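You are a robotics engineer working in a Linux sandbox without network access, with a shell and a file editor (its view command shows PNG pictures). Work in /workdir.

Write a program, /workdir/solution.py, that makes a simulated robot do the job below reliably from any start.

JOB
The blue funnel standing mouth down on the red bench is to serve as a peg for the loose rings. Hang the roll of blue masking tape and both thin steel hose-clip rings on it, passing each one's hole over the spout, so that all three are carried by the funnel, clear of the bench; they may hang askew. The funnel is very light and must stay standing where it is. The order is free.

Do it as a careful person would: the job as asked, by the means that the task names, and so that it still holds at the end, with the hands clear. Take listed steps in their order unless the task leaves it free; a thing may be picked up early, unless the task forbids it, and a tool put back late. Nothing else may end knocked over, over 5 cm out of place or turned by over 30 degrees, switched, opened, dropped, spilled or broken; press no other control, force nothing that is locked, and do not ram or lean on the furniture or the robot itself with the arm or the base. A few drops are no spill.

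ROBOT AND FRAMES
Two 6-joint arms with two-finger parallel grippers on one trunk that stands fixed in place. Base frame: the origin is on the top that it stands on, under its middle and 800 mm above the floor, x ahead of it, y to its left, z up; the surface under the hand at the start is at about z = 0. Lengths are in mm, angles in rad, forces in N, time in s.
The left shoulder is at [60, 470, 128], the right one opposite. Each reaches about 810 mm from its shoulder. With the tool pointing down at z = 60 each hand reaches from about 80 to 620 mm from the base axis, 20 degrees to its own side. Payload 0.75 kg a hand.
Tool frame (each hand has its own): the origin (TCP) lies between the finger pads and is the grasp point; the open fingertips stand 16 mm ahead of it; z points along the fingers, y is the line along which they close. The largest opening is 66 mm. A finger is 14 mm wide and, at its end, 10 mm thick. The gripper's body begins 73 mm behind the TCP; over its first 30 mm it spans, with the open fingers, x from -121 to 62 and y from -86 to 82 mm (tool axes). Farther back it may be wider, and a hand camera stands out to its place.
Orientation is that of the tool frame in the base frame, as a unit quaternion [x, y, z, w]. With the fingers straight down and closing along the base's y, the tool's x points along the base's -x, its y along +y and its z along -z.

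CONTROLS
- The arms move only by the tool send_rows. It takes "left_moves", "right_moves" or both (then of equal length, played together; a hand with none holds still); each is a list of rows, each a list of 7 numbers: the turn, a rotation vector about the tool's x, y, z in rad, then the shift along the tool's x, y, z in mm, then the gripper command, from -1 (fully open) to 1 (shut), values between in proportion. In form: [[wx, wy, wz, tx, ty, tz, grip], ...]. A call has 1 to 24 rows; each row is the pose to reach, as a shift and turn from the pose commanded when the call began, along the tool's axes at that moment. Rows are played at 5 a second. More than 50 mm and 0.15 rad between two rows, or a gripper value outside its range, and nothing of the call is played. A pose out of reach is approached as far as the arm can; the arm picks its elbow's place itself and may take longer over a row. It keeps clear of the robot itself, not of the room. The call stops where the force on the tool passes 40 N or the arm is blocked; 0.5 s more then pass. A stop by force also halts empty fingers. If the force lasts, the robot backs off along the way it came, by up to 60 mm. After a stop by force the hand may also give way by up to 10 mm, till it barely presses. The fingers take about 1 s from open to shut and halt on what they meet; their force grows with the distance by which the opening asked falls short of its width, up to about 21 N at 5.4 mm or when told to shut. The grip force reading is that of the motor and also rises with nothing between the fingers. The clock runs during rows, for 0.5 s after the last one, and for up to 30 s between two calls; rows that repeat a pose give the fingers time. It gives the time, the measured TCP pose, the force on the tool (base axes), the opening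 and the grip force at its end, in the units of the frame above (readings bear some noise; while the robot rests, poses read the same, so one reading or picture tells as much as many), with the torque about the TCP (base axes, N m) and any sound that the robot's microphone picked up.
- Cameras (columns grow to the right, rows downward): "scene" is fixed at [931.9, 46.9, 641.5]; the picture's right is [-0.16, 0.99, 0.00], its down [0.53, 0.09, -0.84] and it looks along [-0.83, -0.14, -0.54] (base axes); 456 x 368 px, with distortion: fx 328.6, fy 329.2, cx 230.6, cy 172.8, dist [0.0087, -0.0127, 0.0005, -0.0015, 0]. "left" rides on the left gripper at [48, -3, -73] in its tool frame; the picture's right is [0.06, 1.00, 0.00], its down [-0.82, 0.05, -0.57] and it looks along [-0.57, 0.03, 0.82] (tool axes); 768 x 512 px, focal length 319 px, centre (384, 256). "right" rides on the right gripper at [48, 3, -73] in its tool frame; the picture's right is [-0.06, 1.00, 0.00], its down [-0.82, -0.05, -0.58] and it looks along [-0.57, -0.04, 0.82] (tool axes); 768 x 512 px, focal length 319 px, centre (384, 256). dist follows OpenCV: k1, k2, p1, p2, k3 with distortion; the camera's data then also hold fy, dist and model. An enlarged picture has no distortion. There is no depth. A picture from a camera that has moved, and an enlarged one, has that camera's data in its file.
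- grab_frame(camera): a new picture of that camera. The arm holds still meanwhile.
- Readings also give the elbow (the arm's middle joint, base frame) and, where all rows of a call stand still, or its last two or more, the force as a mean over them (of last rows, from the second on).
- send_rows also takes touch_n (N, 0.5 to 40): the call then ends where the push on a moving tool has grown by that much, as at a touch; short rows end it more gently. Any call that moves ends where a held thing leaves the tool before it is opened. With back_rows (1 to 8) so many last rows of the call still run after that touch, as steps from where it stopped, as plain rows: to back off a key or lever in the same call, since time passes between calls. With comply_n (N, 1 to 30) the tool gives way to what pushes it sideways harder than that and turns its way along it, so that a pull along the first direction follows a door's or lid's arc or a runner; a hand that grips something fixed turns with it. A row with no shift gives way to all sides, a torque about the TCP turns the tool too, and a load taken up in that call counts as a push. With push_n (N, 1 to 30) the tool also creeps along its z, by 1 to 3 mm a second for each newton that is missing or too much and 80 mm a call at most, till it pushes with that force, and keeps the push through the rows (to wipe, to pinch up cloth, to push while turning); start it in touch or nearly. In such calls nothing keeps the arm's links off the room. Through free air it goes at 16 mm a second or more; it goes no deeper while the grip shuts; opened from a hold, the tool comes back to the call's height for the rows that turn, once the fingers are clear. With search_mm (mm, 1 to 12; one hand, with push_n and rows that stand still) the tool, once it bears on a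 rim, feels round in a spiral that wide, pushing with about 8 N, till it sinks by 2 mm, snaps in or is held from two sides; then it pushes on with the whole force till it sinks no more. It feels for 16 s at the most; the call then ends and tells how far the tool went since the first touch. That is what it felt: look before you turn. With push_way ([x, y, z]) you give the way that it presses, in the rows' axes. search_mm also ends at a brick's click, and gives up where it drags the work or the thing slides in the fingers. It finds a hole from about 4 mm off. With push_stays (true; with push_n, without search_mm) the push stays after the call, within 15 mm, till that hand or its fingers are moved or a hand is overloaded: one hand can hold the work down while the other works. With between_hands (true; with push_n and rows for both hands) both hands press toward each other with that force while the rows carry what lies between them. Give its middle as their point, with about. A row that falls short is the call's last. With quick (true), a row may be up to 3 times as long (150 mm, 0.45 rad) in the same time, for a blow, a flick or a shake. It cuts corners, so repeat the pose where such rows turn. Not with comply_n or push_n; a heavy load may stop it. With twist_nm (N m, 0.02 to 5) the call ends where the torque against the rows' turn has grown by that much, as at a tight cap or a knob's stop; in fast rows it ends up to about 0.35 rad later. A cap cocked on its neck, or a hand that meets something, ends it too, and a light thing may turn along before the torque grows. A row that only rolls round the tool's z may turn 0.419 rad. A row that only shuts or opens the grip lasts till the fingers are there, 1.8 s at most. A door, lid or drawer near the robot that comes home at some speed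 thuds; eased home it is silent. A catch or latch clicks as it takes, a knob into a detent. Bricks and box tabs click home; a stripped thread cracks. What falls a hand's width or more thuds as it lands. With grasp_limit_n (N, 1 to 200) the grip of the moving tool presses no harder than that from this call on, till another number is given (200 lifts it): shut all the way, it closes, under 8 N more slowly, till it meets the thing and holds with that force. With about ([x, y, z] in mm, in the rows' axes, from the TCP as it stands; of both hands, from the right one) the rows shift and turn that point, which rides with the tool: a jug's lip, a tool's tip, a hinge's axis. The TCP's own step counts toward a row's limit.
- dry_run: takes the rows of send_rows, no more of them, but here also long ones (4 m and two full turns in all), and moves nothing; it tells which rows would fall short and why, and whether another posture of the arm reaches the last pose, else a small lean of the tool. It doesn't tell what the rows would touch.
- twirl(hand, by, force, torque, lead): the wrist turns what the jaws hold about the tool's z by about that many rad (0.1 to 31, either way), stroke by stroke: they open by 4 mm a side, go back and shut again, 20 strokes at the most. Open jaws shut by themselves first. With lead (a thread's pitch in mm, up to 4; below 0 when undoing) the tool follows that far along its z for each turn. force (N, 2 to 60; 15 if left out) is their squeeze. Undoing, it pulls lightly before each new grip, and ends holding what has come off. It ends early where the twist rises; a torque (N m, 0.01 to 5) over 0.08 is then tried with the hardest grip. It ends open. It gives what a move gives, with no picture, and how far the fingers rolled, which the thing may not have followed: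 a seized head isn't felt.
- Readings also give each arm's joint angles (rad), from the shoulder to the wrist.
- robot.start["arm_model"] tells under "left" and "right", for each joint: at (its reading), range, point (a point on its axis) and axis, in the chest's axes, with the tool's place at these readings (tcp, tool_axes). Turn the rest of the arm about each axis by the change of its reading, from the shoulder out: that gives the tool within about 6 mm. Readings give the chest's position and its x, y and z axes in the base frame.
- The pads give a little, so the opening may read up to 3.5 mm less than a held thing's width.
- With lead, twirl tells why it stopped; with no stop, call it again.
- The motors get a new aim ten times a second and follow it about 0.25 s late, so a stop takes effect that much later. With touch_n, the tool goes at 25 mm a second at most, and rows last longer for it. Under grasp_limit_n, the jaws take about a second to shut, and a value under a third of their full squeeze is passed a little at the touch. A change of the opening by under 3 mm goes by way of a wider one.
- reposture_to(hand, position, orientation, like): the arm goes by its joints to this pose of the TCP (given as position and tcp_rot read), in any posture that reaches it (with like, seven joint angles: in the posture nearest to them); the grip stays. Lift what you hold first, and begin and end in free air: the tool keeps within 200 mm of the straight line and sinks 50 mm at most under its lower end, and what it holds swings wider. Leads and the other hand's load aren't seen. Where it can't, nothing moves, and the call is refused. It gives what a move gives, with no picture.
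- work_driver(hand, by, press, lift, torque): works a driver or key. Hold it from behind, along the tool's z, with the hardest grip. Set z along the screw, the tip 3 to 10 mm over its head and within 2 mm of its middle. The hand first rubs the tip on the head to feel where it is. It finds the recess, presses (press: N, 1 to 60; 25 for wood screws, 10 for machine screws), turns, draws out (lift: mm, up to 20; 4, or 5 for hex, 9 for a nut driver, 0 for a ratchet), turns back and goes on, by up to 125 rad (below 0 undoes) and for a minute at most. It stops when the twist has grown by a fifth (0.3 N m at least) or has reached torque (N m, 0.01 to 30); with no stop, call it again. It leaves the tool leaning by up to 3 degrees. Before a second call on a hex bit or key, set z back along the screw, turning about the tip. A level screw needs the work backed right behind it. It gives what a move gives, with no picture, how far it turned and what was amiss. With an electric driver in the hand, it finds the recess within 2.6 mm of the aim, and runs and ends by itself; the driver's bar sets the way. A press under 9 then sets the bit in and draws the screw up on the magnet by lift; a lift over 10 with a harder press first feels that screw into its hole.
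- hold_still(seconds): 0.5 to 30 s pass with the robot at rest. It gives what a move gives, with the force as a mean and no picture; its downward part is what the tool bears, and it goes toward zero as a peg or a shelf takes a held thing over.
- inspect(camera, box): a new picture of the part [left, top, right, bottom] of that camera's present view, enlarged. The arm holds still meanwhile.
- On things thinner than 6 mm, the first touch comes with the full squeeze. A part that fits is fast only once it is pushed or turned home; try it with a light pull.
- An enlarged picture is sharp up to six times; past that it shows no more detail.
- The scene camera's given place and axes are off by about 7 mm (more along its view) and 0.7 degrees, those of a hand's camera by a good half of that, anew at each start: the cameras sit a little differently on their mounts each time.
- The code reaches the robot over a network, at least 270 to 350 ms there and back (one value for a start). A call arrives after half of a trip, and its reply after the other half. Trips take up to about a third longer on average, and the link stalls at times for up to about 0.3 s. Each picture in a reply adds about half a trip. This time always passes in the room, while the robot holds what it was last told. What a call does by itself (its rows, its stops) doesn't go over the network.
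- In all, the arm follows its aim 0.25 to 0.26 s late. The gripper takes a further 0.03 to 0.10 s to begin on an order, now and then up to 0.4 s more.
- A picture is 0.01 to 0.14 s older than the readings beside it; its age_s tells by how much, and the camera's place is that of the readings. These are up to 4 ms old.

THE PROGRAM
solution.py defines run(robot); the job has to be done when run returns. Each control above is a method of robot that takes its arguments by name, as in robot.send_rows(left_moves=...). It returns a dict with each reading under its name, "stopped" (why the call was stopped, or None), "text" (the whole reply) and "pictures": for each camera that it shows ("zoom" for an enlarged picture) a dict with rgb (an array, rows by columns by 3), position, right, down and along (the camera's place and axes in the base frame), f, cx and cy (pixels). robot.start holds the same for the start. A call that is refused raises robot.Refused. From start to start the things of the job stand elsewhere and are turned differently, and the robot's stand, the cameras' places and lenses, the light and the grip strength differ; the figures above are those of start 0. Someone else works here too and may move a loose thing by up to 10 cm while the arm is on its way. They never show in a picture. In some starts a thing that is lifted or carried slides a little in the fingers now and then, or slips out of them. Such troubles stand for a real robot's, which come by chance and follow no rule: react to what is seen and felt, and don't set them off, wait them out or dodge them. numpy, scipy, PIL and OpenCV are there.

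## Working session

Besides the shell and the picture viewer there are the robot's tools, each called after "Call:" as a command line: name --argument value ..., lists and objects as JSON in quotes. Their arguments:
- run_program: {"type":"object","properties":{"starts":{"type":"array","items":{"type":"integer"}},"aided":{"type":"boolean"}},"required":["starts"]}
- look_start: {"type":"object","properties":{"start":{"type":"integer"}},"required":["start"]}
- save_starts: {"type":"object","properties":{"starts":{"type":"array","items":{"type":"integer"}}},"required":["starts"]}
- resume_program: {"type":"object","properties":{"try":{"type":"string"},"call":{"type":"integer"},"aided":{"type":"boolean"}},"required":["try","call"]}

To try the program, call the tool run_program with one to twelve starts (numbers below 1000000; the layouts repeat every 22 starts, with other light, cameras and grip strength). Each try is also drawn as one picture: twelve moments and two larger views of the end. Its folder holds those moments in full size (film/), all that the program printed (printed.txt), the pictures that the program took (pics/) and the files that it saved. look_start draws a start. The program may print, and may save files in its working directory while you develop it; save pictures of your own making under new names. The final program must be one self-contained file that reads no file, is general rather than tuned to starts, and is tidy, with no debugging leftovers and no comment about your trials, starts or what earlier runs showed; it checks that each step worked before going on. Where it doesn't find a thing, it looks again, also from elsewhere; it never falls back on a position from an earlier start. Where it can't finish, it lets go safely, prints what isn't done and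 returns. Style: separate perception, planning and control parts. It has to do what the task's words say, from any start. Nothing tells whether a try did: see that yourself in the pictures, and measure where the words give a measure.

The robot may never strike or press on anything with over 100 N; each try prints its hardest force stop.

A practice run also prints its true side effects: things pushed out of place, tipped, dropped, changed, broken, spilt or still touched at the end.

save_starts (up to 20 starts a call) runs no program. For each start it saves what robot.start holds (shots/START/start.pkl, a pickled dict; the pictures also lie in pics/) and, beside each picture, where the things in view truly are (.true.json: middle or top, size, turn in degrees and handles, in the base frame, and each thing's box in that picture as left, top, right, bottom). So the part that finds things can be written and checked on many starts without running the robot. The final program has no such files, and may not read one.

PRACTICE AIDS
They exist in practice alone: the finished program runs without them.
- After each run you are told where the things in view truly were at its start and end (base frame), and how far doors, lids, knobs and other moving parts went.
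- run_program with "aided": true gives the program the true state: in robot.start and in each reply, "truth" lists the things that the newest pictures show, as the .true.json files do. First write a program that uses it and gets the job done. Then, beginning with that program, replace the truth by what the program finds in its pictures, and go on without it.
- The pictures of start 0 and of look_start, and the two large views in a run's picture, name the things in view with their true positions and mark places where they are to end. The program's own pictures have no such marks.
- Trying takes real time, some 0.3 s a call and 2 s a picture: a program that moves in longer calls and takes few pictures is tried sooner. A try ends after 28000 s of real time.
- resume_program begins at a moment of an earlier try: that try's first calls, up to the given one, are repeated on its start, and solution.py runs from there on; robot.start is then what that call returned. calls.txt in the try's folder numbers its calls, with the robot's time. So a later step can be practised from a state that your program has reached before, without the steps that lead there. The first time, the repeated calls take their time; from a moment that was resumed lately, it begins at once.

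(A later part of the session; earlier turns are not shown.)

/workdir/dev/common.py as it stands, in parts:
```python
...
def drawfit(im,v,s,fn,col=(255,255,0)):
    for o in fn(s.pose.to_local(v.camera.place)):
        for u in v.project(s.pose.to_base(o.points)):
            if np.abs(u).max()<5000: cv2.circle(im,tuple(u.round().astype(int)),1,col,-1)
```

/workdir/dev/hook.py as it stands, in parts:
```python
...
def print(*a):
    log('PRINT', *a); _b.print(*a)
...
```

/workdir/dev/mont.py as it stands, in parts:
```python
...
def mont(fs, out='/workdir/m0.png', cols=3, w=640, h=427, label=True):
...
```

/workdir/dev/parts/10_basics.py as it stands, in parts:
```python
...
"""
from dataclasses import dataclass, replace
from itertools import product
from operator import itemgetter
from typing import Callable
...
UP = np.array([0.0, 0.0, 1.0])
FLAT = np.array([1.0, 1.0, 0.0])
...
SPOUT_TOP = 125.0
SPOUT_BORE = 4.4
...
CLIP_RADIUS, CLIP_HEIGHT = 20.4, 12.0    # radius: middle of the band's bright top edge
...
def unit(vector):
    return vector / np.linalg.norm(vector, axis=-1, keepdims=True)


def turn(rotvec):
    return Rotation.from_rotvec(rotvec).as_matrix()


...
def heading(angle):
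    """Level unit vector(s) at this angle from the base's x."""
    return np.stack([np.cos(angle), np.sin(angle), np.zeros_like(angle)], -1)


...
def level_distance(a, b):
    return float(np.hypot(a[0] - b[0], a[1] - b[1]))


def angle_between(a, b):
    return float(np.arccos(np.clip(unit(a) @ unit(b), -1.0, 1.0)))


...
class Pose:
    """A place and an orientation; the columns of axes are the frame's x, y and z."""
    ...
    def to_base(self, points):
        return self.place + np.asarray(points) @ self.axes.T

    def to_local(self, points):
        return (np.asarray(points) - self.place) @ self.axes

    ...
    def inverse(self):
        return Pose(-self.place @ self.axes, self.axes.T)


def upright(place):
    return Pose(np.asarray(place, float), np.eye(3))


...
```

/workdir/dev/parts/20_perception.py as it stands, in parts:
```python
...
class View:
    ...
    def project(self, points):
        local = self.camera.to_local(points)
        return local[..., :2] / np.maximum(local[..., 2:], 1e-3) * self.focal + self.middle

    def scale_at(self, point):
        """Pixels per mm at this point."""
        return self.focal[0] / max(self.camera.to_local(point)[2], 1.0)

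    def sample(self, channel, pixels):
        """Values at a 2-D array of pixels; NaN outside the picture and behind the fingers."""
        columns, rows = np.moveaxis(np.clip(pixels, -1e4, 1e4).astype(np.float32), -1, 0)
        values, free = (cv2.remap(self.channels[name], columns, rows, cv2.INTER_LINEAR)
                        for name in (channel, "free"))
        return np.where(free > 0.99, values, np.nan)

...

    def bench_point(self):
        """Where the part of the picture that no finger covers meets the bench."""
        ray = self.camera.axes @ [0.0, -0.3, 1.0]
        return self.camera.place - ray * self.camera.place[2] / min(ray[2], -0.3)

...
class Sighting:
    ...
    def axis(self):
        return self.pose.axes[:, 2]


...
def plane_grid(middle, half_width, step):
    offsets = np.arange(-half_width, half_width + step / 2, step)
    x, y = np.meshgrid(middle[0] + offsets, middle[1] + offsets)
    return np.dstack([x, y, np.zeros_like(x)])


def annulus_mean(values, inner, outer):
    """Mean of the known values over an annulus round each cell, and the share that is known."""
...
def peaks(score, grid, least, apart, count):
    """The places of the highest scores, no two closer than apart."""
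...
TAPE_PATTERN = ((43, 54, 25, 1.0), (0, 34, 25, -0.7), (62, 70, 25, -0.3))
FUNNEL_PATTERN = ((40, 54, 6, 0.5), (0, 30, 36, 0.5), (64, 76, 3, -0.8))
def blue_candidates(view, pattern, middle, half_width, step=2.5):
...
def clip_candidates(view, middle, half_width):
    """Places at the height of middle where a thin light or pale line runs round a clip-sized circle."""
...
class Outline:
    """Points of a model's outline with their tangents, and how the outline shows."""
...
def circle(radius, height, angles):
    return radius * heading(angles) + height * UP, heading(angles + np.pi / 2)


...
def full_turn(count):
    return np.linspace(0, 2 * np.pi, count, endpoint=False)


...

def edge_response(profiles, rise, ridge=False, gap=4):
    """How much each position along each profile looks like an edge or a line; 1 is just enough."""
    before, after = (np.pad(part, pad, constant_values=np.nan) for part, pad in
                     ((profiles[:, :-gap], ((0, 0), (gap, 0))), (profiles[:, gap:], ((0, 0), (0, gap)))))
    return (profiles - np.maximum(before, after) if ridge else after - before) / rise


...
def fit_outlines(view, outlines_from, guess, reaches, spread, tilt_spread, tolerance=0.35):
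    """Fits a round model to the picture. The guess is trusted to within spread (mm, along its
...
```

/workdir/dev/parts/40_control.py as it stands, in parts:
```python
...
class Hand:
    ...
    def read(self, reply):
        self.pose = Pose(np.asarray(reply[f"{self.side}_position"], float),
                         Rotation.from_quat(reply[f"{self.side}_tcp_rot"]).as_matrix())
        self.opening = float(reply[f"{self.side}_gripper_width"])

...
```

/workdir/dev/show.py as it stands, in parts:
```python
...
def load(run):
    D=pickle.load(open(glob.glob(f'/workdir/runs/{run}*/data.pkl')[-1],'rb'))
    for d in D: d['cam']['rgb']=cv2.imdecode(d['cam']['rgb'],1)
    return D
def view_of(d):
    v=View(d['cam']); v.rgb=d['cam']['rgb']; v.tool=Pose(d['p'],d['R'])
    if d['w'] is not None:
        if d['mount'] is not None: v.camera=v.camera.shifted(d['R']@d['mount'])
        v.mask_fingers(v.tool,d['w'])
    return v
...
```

View /workdir/m1.png

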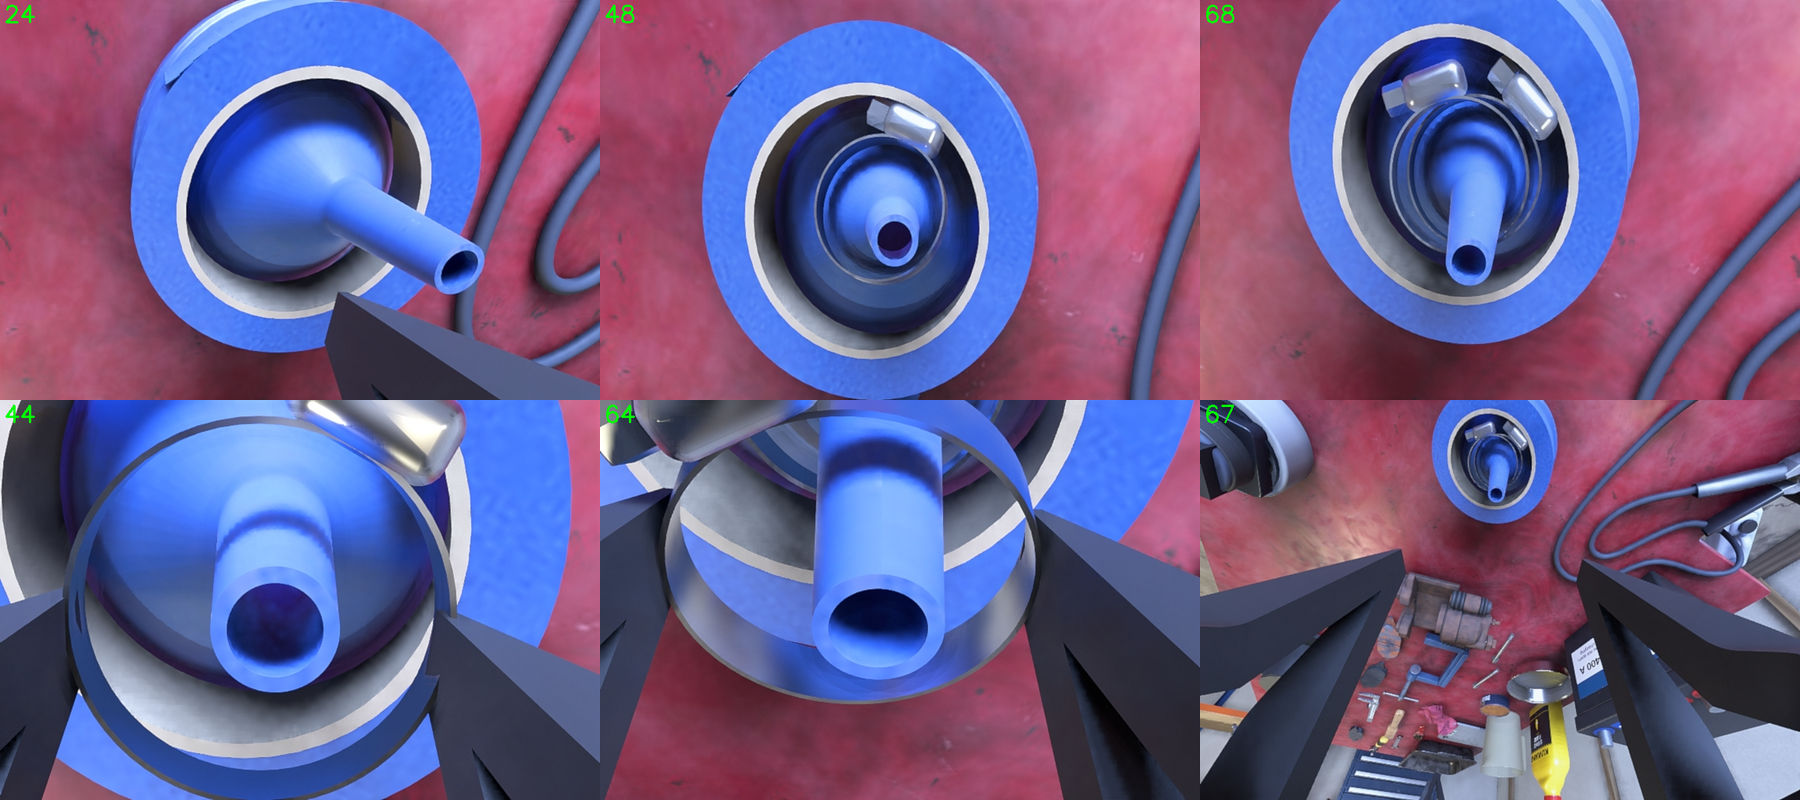

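View /workdir/m0.png

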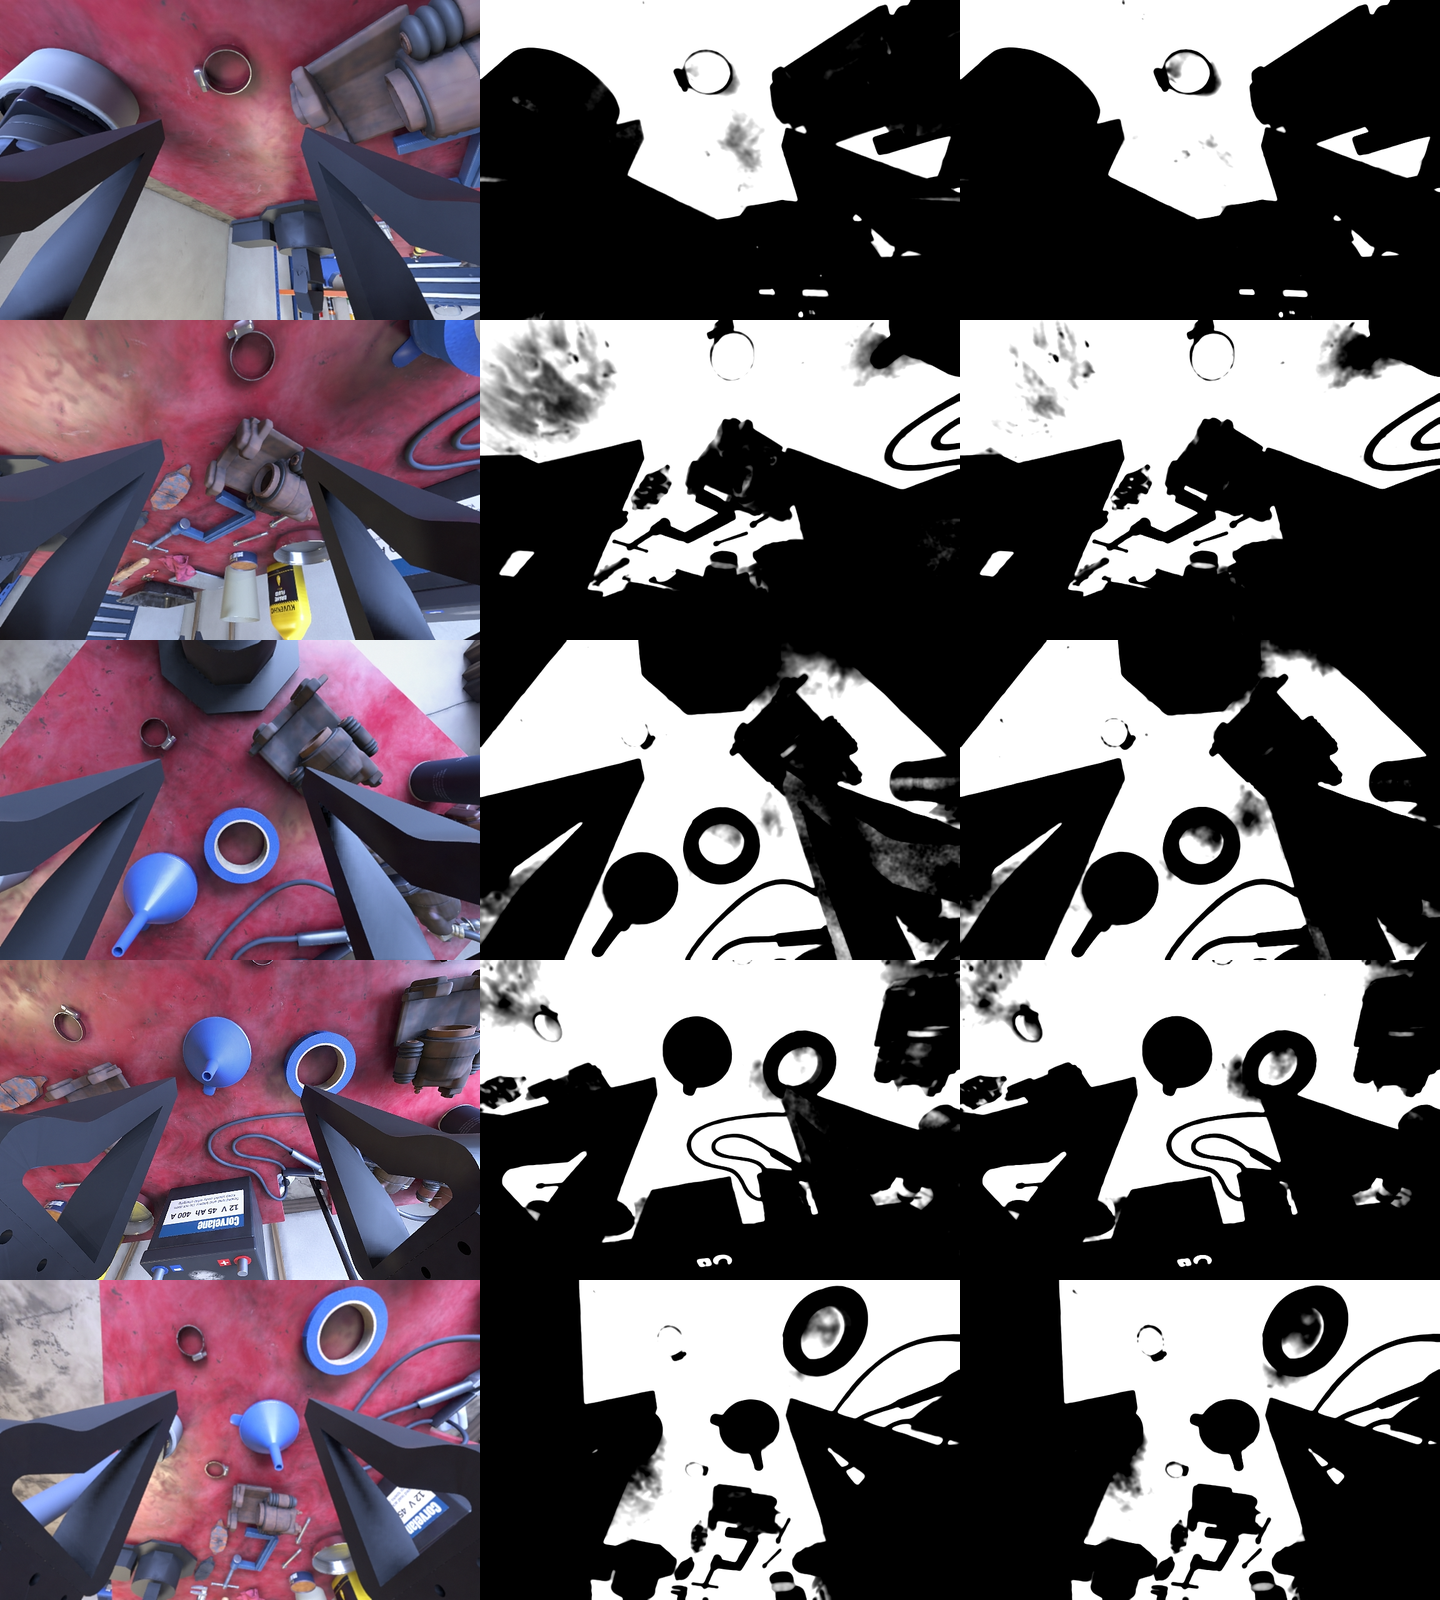

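```bash
cd /workdir/dev && cat > parts/25_finding.py <<'E'


# ---- the things themselves --------------------------------------------------

def best_of(sightings, least=0.0):
    sightings = [sighting for sighting in sightings if sighting.support >= least]
    return max(sightings, key=attrgetter("support"), default=None)


def lies_on_bench(sighting):
    return abs(sighting.place[2]) < 30 and angle_between(sighting.axis, UP) < 0.25


def find_blue(view, pattern, outlines_from, middle, half_width):
    fits = [fit_outlines(view, outlines_from, upright(place), (12, 6, 3, 1.5, 1), (30, 30, 10), 0.06)
            for place in blue_candidates(view, pattern, middle, half_width)]
    return [fit for fit in fits if lies_on_bench(fit)]


def find_funnel(view, middle, half_width):
    return best_of(find_blue(view, FUNNEL_PATTERN, funnel_outlines, middle, half_width), 0.55)


def find_tapes(view, middle, half_width):
    return [tape for tape in find_blue(view, TAPE_PATTERN, tape_outlines, middle, half_width) if tape.support > 0.3]


def find_clips(view, middle, half_width):
    clips = []
    for place in clip_candidates(view, middle, half_width):
        top = place + CLIP_HEIGHT * UP
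        guesses = (upright(place + depth * unit(top - view.camera.place)) for depth in (0, -12, 12))
        fits = [fit_outlines(view, clip_outlines, guess, (3, 2, 1, 1), (30, 30, 12), 0.06) for guess in guesses]
        clip = best_of(filter(lies_on_bench, fits), 0.3)
        if clip:
            clip.housing = find_housing(view, clip.pose)
            clips.append(clip)
    return clips


def find_housing(view, clip):
    """The way from a clip's middle to its screw housing: the pale lump outside the band."""
    ways = heading(full_turn(72))
    points = np.arange(23.0, 28.0)[:, None, None] * ways + 0.8 * CLIP_HEIGHT * UP
    red = view.sample("red", view.project(clip.to_base(points)))
    pale = np.nan_to_num(np.clip(1 - red / max(np.median(np.nan_to_num(red)), 0.1), 0, 1)).mean(0)
    pale = sum(np.roll(pale, shift) for shift in range(-5, 6)) / 11
    return clip.axes @ ways[pale.argmax()] if pale.max() > 0.25 else None


def find_spout(view, expected, half_width):
    """The middle of the spout's tip: a dark disc in a blue rim."""
    step = 0.4
    grid = plane_grid(expected, half_width + 8, step) + expected[2] * UP
    light, blue = (view.sample(name, view.project(grid)) for name in ("light", "blue"))
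    bore, known = annulus_mean(light, 0, 0.7 * SPOUT_BORE / step)
    rim, rim_blue = (annulus_mean(image, 1.05 * SPOUT_BORE / step, 1.3 * SPOUT_BORE / step)[0]
                     for image in (light, blue))
    score = np.where(known > 0.6, (rim - bore) * np.clip(rim_blue / 0.3, 0, 1), 0.0)
    fits = [fit_outlines(view, spout_outlines, upright(place - SPOUT_TOP * UP), (1.5, 0.8, 0.4),
                         (20, 20, 10), 0.004, tolerance=0.2) for place in peaks(score, grid, 0.2, 6, 3)]
    spout = best_of(fits, 0.55)
    return spout.pose.to_base(SPOUT_TOP * UP) if spout else None


def find_held(view, outlines_from, expected, pinch):
    """A ring in the fingers, which may have slid or swung about the y axis of the frame pinch."""
    ring = fit_outlines(view, outlines_from, expected, (6, 3, 1.5, 1), 8, 0.15)
    if ring.support > 0.6:
        return ring
    slides = [Pose(np.array([x, 0.0, z]), turn([0.0, swing, 0.0]))
              for swing in (0.0, -0.3, 0.3, -0.65, 0.65, -1.0, 1.0) for x, z in ((0, 0), (-6, 3), (6, 3))]
    other = best_of(fit_outlines(view, outlines_from, pinch @ slide @ pinch.inverse() @ expected,
                                 (4, 2, 1, 1), 8, 0.15) for slide in slides)
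    return best_of([other if other.support > 1.25 * ring.support else ring], 0.2)


def outline_gap(view, outlines_from, a, b):
    """How far apart (mm) the outlines of two sightings mostly run in the picture."""
    first, second = (view.project(pose.to_base(outlines_from(pose.to_local(view.camera.place))[-1].points))
                     for pose in (a.pose, b.pose))
    return np.median(np.linalg.norm(first[:, None] - second, axis=-1).min(1)) / view.scale_at(a.place)


def find_hung(view, outlines_from, tip, hole, heights):
    """The rings that hang round the funnel whose spout ends at tip, with their feet about these heights."""
    foot, rings = tip - SPOUT_TOP * UP, []
    shifts = [np.zeros(3), *(0.25 * hole * heading(full_turn(6)))]
    fits = [fit_outlines(view, outlines_from, upright(foot + shift + height * UP),
                         np.array([0.2, 0.1, 0.05, 0.04]) * hole, 8, 0.25) for height, shift in product(heights, shifts)]
    for fit in sorted(fits, key=attrgetter("support"), reverse=True):
        around = level_distance(fit.place, tip) < 0.7 * hole and abs(fit.place[2] - foot[2] - np.mean(heights)) < 22
        if around and fit.support > 0.4 and all(outline_gap(view, outlines_from, fit, ring) > 1.0 for ring in rings):
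            rings.append(fit)
    return rings


class ClutterMap:
    """Where the bench is covered by something other than the job's things, as seen from above."""
    STEP, HALF_WIDTH, MIDDLE = 4.0, 720.0, np.array([200.0, 0.0, 0.0])

    def __init__(self):
        self.grid = plane_grid(self.MIDDLE, self.HALF_WIDTH, self.STEP)
        self.weight = np.full(self.grid.shape[:2], 1e-3)
        self.covered = 0.7 * self.weight

    def add(self, view):
        """Near and steep views count the most."""
        red, paint, blue = (view.sample(name, view.project(self.grid)) for name in ("red", "paint", "blue"))
        bare = np.clip(np.max([(red - 0.1) / 0.08, (paint - 0.3) / 0.15, (blue - 0.25) / 0.1], 0), 0, 1)
        rays = view.camera.place - self.grid
        weight = np.where(np.isfinite(bare), (300 * rays[..., 2] / (rays ** 2).sum(-1)) ** 4, 0.0)
        self.covered += weight * np.nan_to_num(1 - bare)
        self.weight += weight

    def gaps(self, own_place, own_radius):
        """A function that gives, for points, the level distances to anything and to anything bulky;
        what lies within own_radius of own_place is left out."""
        covered = (self.covered > 0.6 * self.weight) & (
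            np.linalg.norm((self.grid - own_place) * FLAT, axis=-1) > own_radius)
        bulky = cv2.morphologyEx(covered.astype(np.uint8), cv2.MORPH_OPEN, np.ones((5, 5), np.uint8))
        maps = np.array([cv2.distanceTransform((mask == 0).astype(np.uint8), cv2.DIST_L2, 5)
                         for mask in (covered, bulky)]) * self.STEP

        def look_up(points):
            columns, rows = np.clip(np.round((points - self.grid[0, 0])[:, :2] / self.STEP).astype(int),
                                    0, len(self.grid) - 1).T
            return maps[:, rows, columns]

        return look_up
E
sed -i 's/^from dataclasses import dataclass, replace/from dataclasses import dataclass/; s/^from operator import itemgetter/from operator import attrgetter, itemgetter/' parts/10_basics.py
cat > t7.py <<'E'
from show import *
D=load('014_start0')
ims=[]
for i in (24,48,68,67,47,23):
    v=view_of(D[i]); t0=time.time()
    tip=find_spout(v,np.array([225,106,121.]),40)
    im=v.rgb.copy()
    print(i,tip)
    if tip is not None:
      for fn,hole,hs in ((tape_outlines,38,(32,)),(clip_outlines,20,(58,68))):
        for s in find_hung(v,fn,tip,hole,hs):
            print('   ',fn.__name__,'%.2f'%s.support,s.place-tip+SPOUT_TOP*UP,np.degrees(s.axis[:2])); drawfit(im,v,s,fn)
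    print('   t %.1f'%(time.time()-t0)); ims.append(im)
mont(ims,cols=3,w=600,h=400)
E
python3 t7.py
```

```text
24 [222.98 108.29 120.64]
    tape_outlines 0.62 [-5.8  -6.47 35.57] [-9.13 -1.95]
   t 1.8
48 [226.85  99.81 120.25]
    tape_outlines 0.87 [-3.91 -6.21 37.35] [-9.81 -1.64]
    clip_outlines 0.84 [-6.52  1.73 62.19] [11.42 -2.35]
    clip_outlines 0.51 [-6.85  0.39 60.29] [23.14  0.07]
    clip_outlines 0.48 [-7.1   4.43 63.98] [ 17.13 -20.3 ]
   t 3.2
68 [226.92 102.14 130.04]
    tape_outlines 0.78 [-3.4  -7.41 31.75] [-9.51 -0.6 ]
    clip_outlines 0.78 [-0.4  -3.4  49.49] [-20.2    2.24]
    clip_outlines 0.76 [-7.15 -2.6  65.66] [-1.65 14.71]
    clip_outlines 0.62 [-4.16 -0.23 56.64] [6.78 2.13]
    clip_outlines 0.42 [-6.22  0.2  67.78] [ -0.36 -12.67]
   t 3.1
67 [228.48  97.85 119.73]
    tape_outlines 0.77 [-4.85 -2.9  43.18] [-9.95 -0.32]
    clip_outlines 0.67 [-1.91  0.6  59.66] [-20.24   3.34]
    clip_outlines 0.53 [-5.87  4.11 67.03] [8.42 0.57]
    clip_outlines 0.46 [-10.34   0.34  77.93] [25.08 23.83]
    clip_outlines 0.44 [-5.66  0.6  62.51] [22.74 24.5 ]
   t 2.7
47 [227.42  97.65 101.51]
    clip_outlines 0.88 [-6.58  3.24 80.87] [8.87 0.56]
    clip_outlines 0.46 [ 2.11  8.1  53.83] [-20.09 -18.09]
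    clip_outlines 0.42 [-10.07   7.34  84.64] [ 26.59 -19.96]
   t 2.7
23 [222.85 108.35 121.1 ]
    tape_outlines 0.65 [-6.07 -6.47 35.75] [-8.74 -1.72]
   t 1.6
```

View /workdir/m0.png

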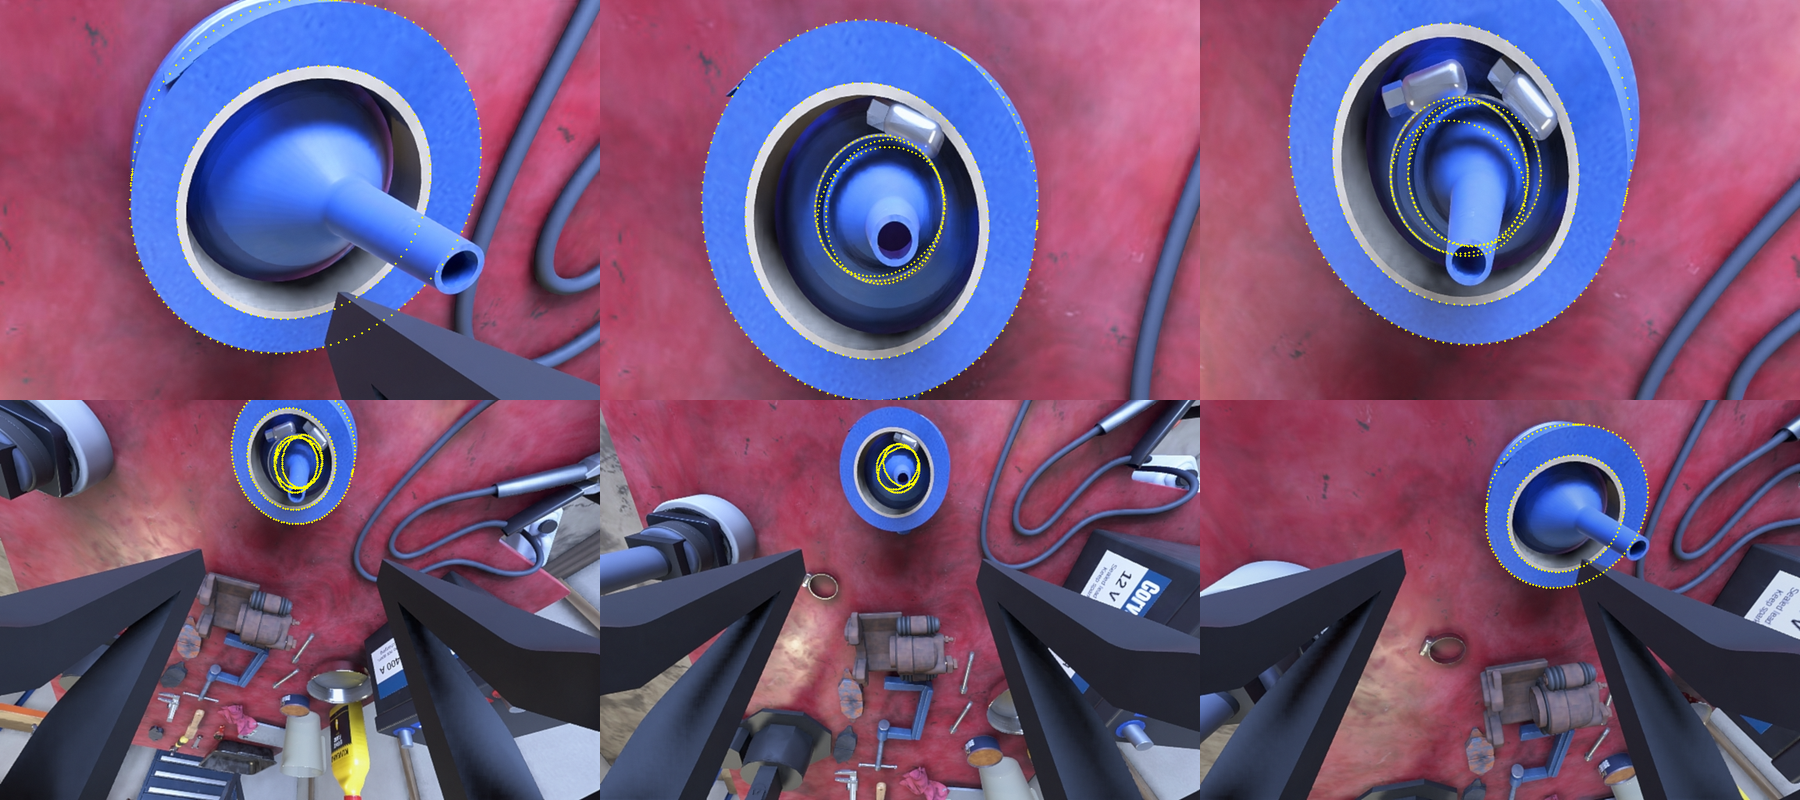

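```bash
cd /workdir/dev && python3 - <<'E'
import re
p='parts/25_finding.py'; s=open(p).read()
a=s.index('def outline_gap'); b=s.index('class ClutterMap')
s=s[:a]+'''def find_hung(view, outlines_from, foot, hole, heights, most):
    """The rings that hang round the funnel, with their feet at about these heights. Each ring's
    outline is hidden before the next is looked for."""
    rings, shifts = [], [np.zeros(3), *(0.25 * hole * heading(full_turn(6)))]
    while len(rings) < most:
        fits = (fit_outlines(view, outlines_from, upright(foot + shift + height * UP),
                             np.array([0.2, 0.1, 0.05, 0.04]) * hole, 8, 0.25)
                for height, shift in product(heights, shifts))
        ring = best_of((fit for fit in fits if level_distance(fit.place, foot) < 0.7 * hole
                        and abs(fit.place[2] - np.mean(heights)) < 22), 0.05)
        if ring is None:
            break
        rings.append(ring)
        view.hide_line(ring.pose.to_base(outlines_from(ring.pose.to_local(view.camera.place))[-1].points), 0.6)
    return rings


'''+s[b:]
open(p,'w').write(s)
p='parts/20_perception.py'; s=open(p).read()
s=s.replace('''    def bench_point(self):''','''    def hide_line(self, points, width):
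        """Marks a closed line of this width (mm) as unseen."""
        cv2.polylines(self.channels["free"], [self.project(points).round().astype(np.int32)], True, 0.0,
                      int(width * self.scale_at(points[0])) + 1)

    def bench_point(self):''')
s=s.replace('''def edge_response(''','''def hung_clip_outlines(eye):
    """Against the blue funnel only the band's top edge is pale; its sides mirror the blue."""
    return [Outline(*circle(CLIP_RADIUS, CLIP_HEIGHT, full_turn(90)), {"pale": 0.12}, ridge=True)]


def edge_response(''')
open(p,'w').write(s)
E
cat > t7.py <<'E'
from show import *
D=load(sys.argv[1])
ims=[]
for i in map(int,sys.argv[2].split(',')):
    v=view_of(D[i]); t0=time.time()
    tip=find_spout(v,np.array(eval(sys.argv[3])),40)
    im=v.rgb.copy()
    print(i,tip)
    if tip is not None:
      for fn,hole,hs,n in ((tape_outlines,38,(32,),1),(hung_clip_outlines,20,(56,68),3)):
        for s in find_hung(v,fn,tip*FLAT,hole,hs,n):
            print('   ',fn.__name__,'%.2f'%s.support,s.place-tip*FLAT,np.degrees(s.axis[:2]))
            if s.support>0.3: drawfit(im,v,s,fn)
    ims.append(im)
mont(ims,cols=3,w=600,h=400)
E
python3 t7.py 014_start0 24,48,68,67,47 '(225,106,121.)'
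```

```text
24 [222.98 108.29 120.64]
    tape_outlines 0.62 [-5.8  -6.47 31.21] [-9.13 -1.95]
48 [226.85  99.81 120.25]
    tape_outlines 0.87 [-3.91 -6.2  32.62] [-9.83 -1.67]
    hung_clip_outlines 0.80 [-6.56  1.48 57.83] [11.71 -0.93]
    hung_clip_outlines 0.18 [-9.14 -0.55 43.18] [24.47 -5.57]
68 [226.92 102.14 130.04]
    tape_outlines 0.78 [-3.4  -7.42 36.78] [-9.51 -0.6 ]
    hung_clip_outlines 0.72 [-0.38 -3.55 54.22] [-20.05   2.29]
    hung_clip_outlines 0.32 [-4.23  2.72 68.82] [-3.    1.39]
    hung_clip_outlines 0.38 [-6.13 -2.35 68.69] [-7.14  6.98]
67 [228.48  97.85 119.73]
    tape_outlines 0.77 [-4.86 -2.89 37.92] [-9.91 -0.33]
    hung_clip_outlines 0.62 [-9.4   2.21 71.52] [ 1.7  13.89]
    hung_clip_outlines 0.49 [-5.54  2.43 63.09] [ 2.8 16.3]
47 [227.42  97.65 101.51]
    tape_outlines 0.86 [-4.92 -4.48 34.14] [-8.68 -0.15]
    hung_clip_outlines 0.78 [-6.94  3.34 58.14] [10.49  0.71]
    hung_clip_outlines 0.19 [-1.12  1.79 54.93] [-2.07 -3.27]
```

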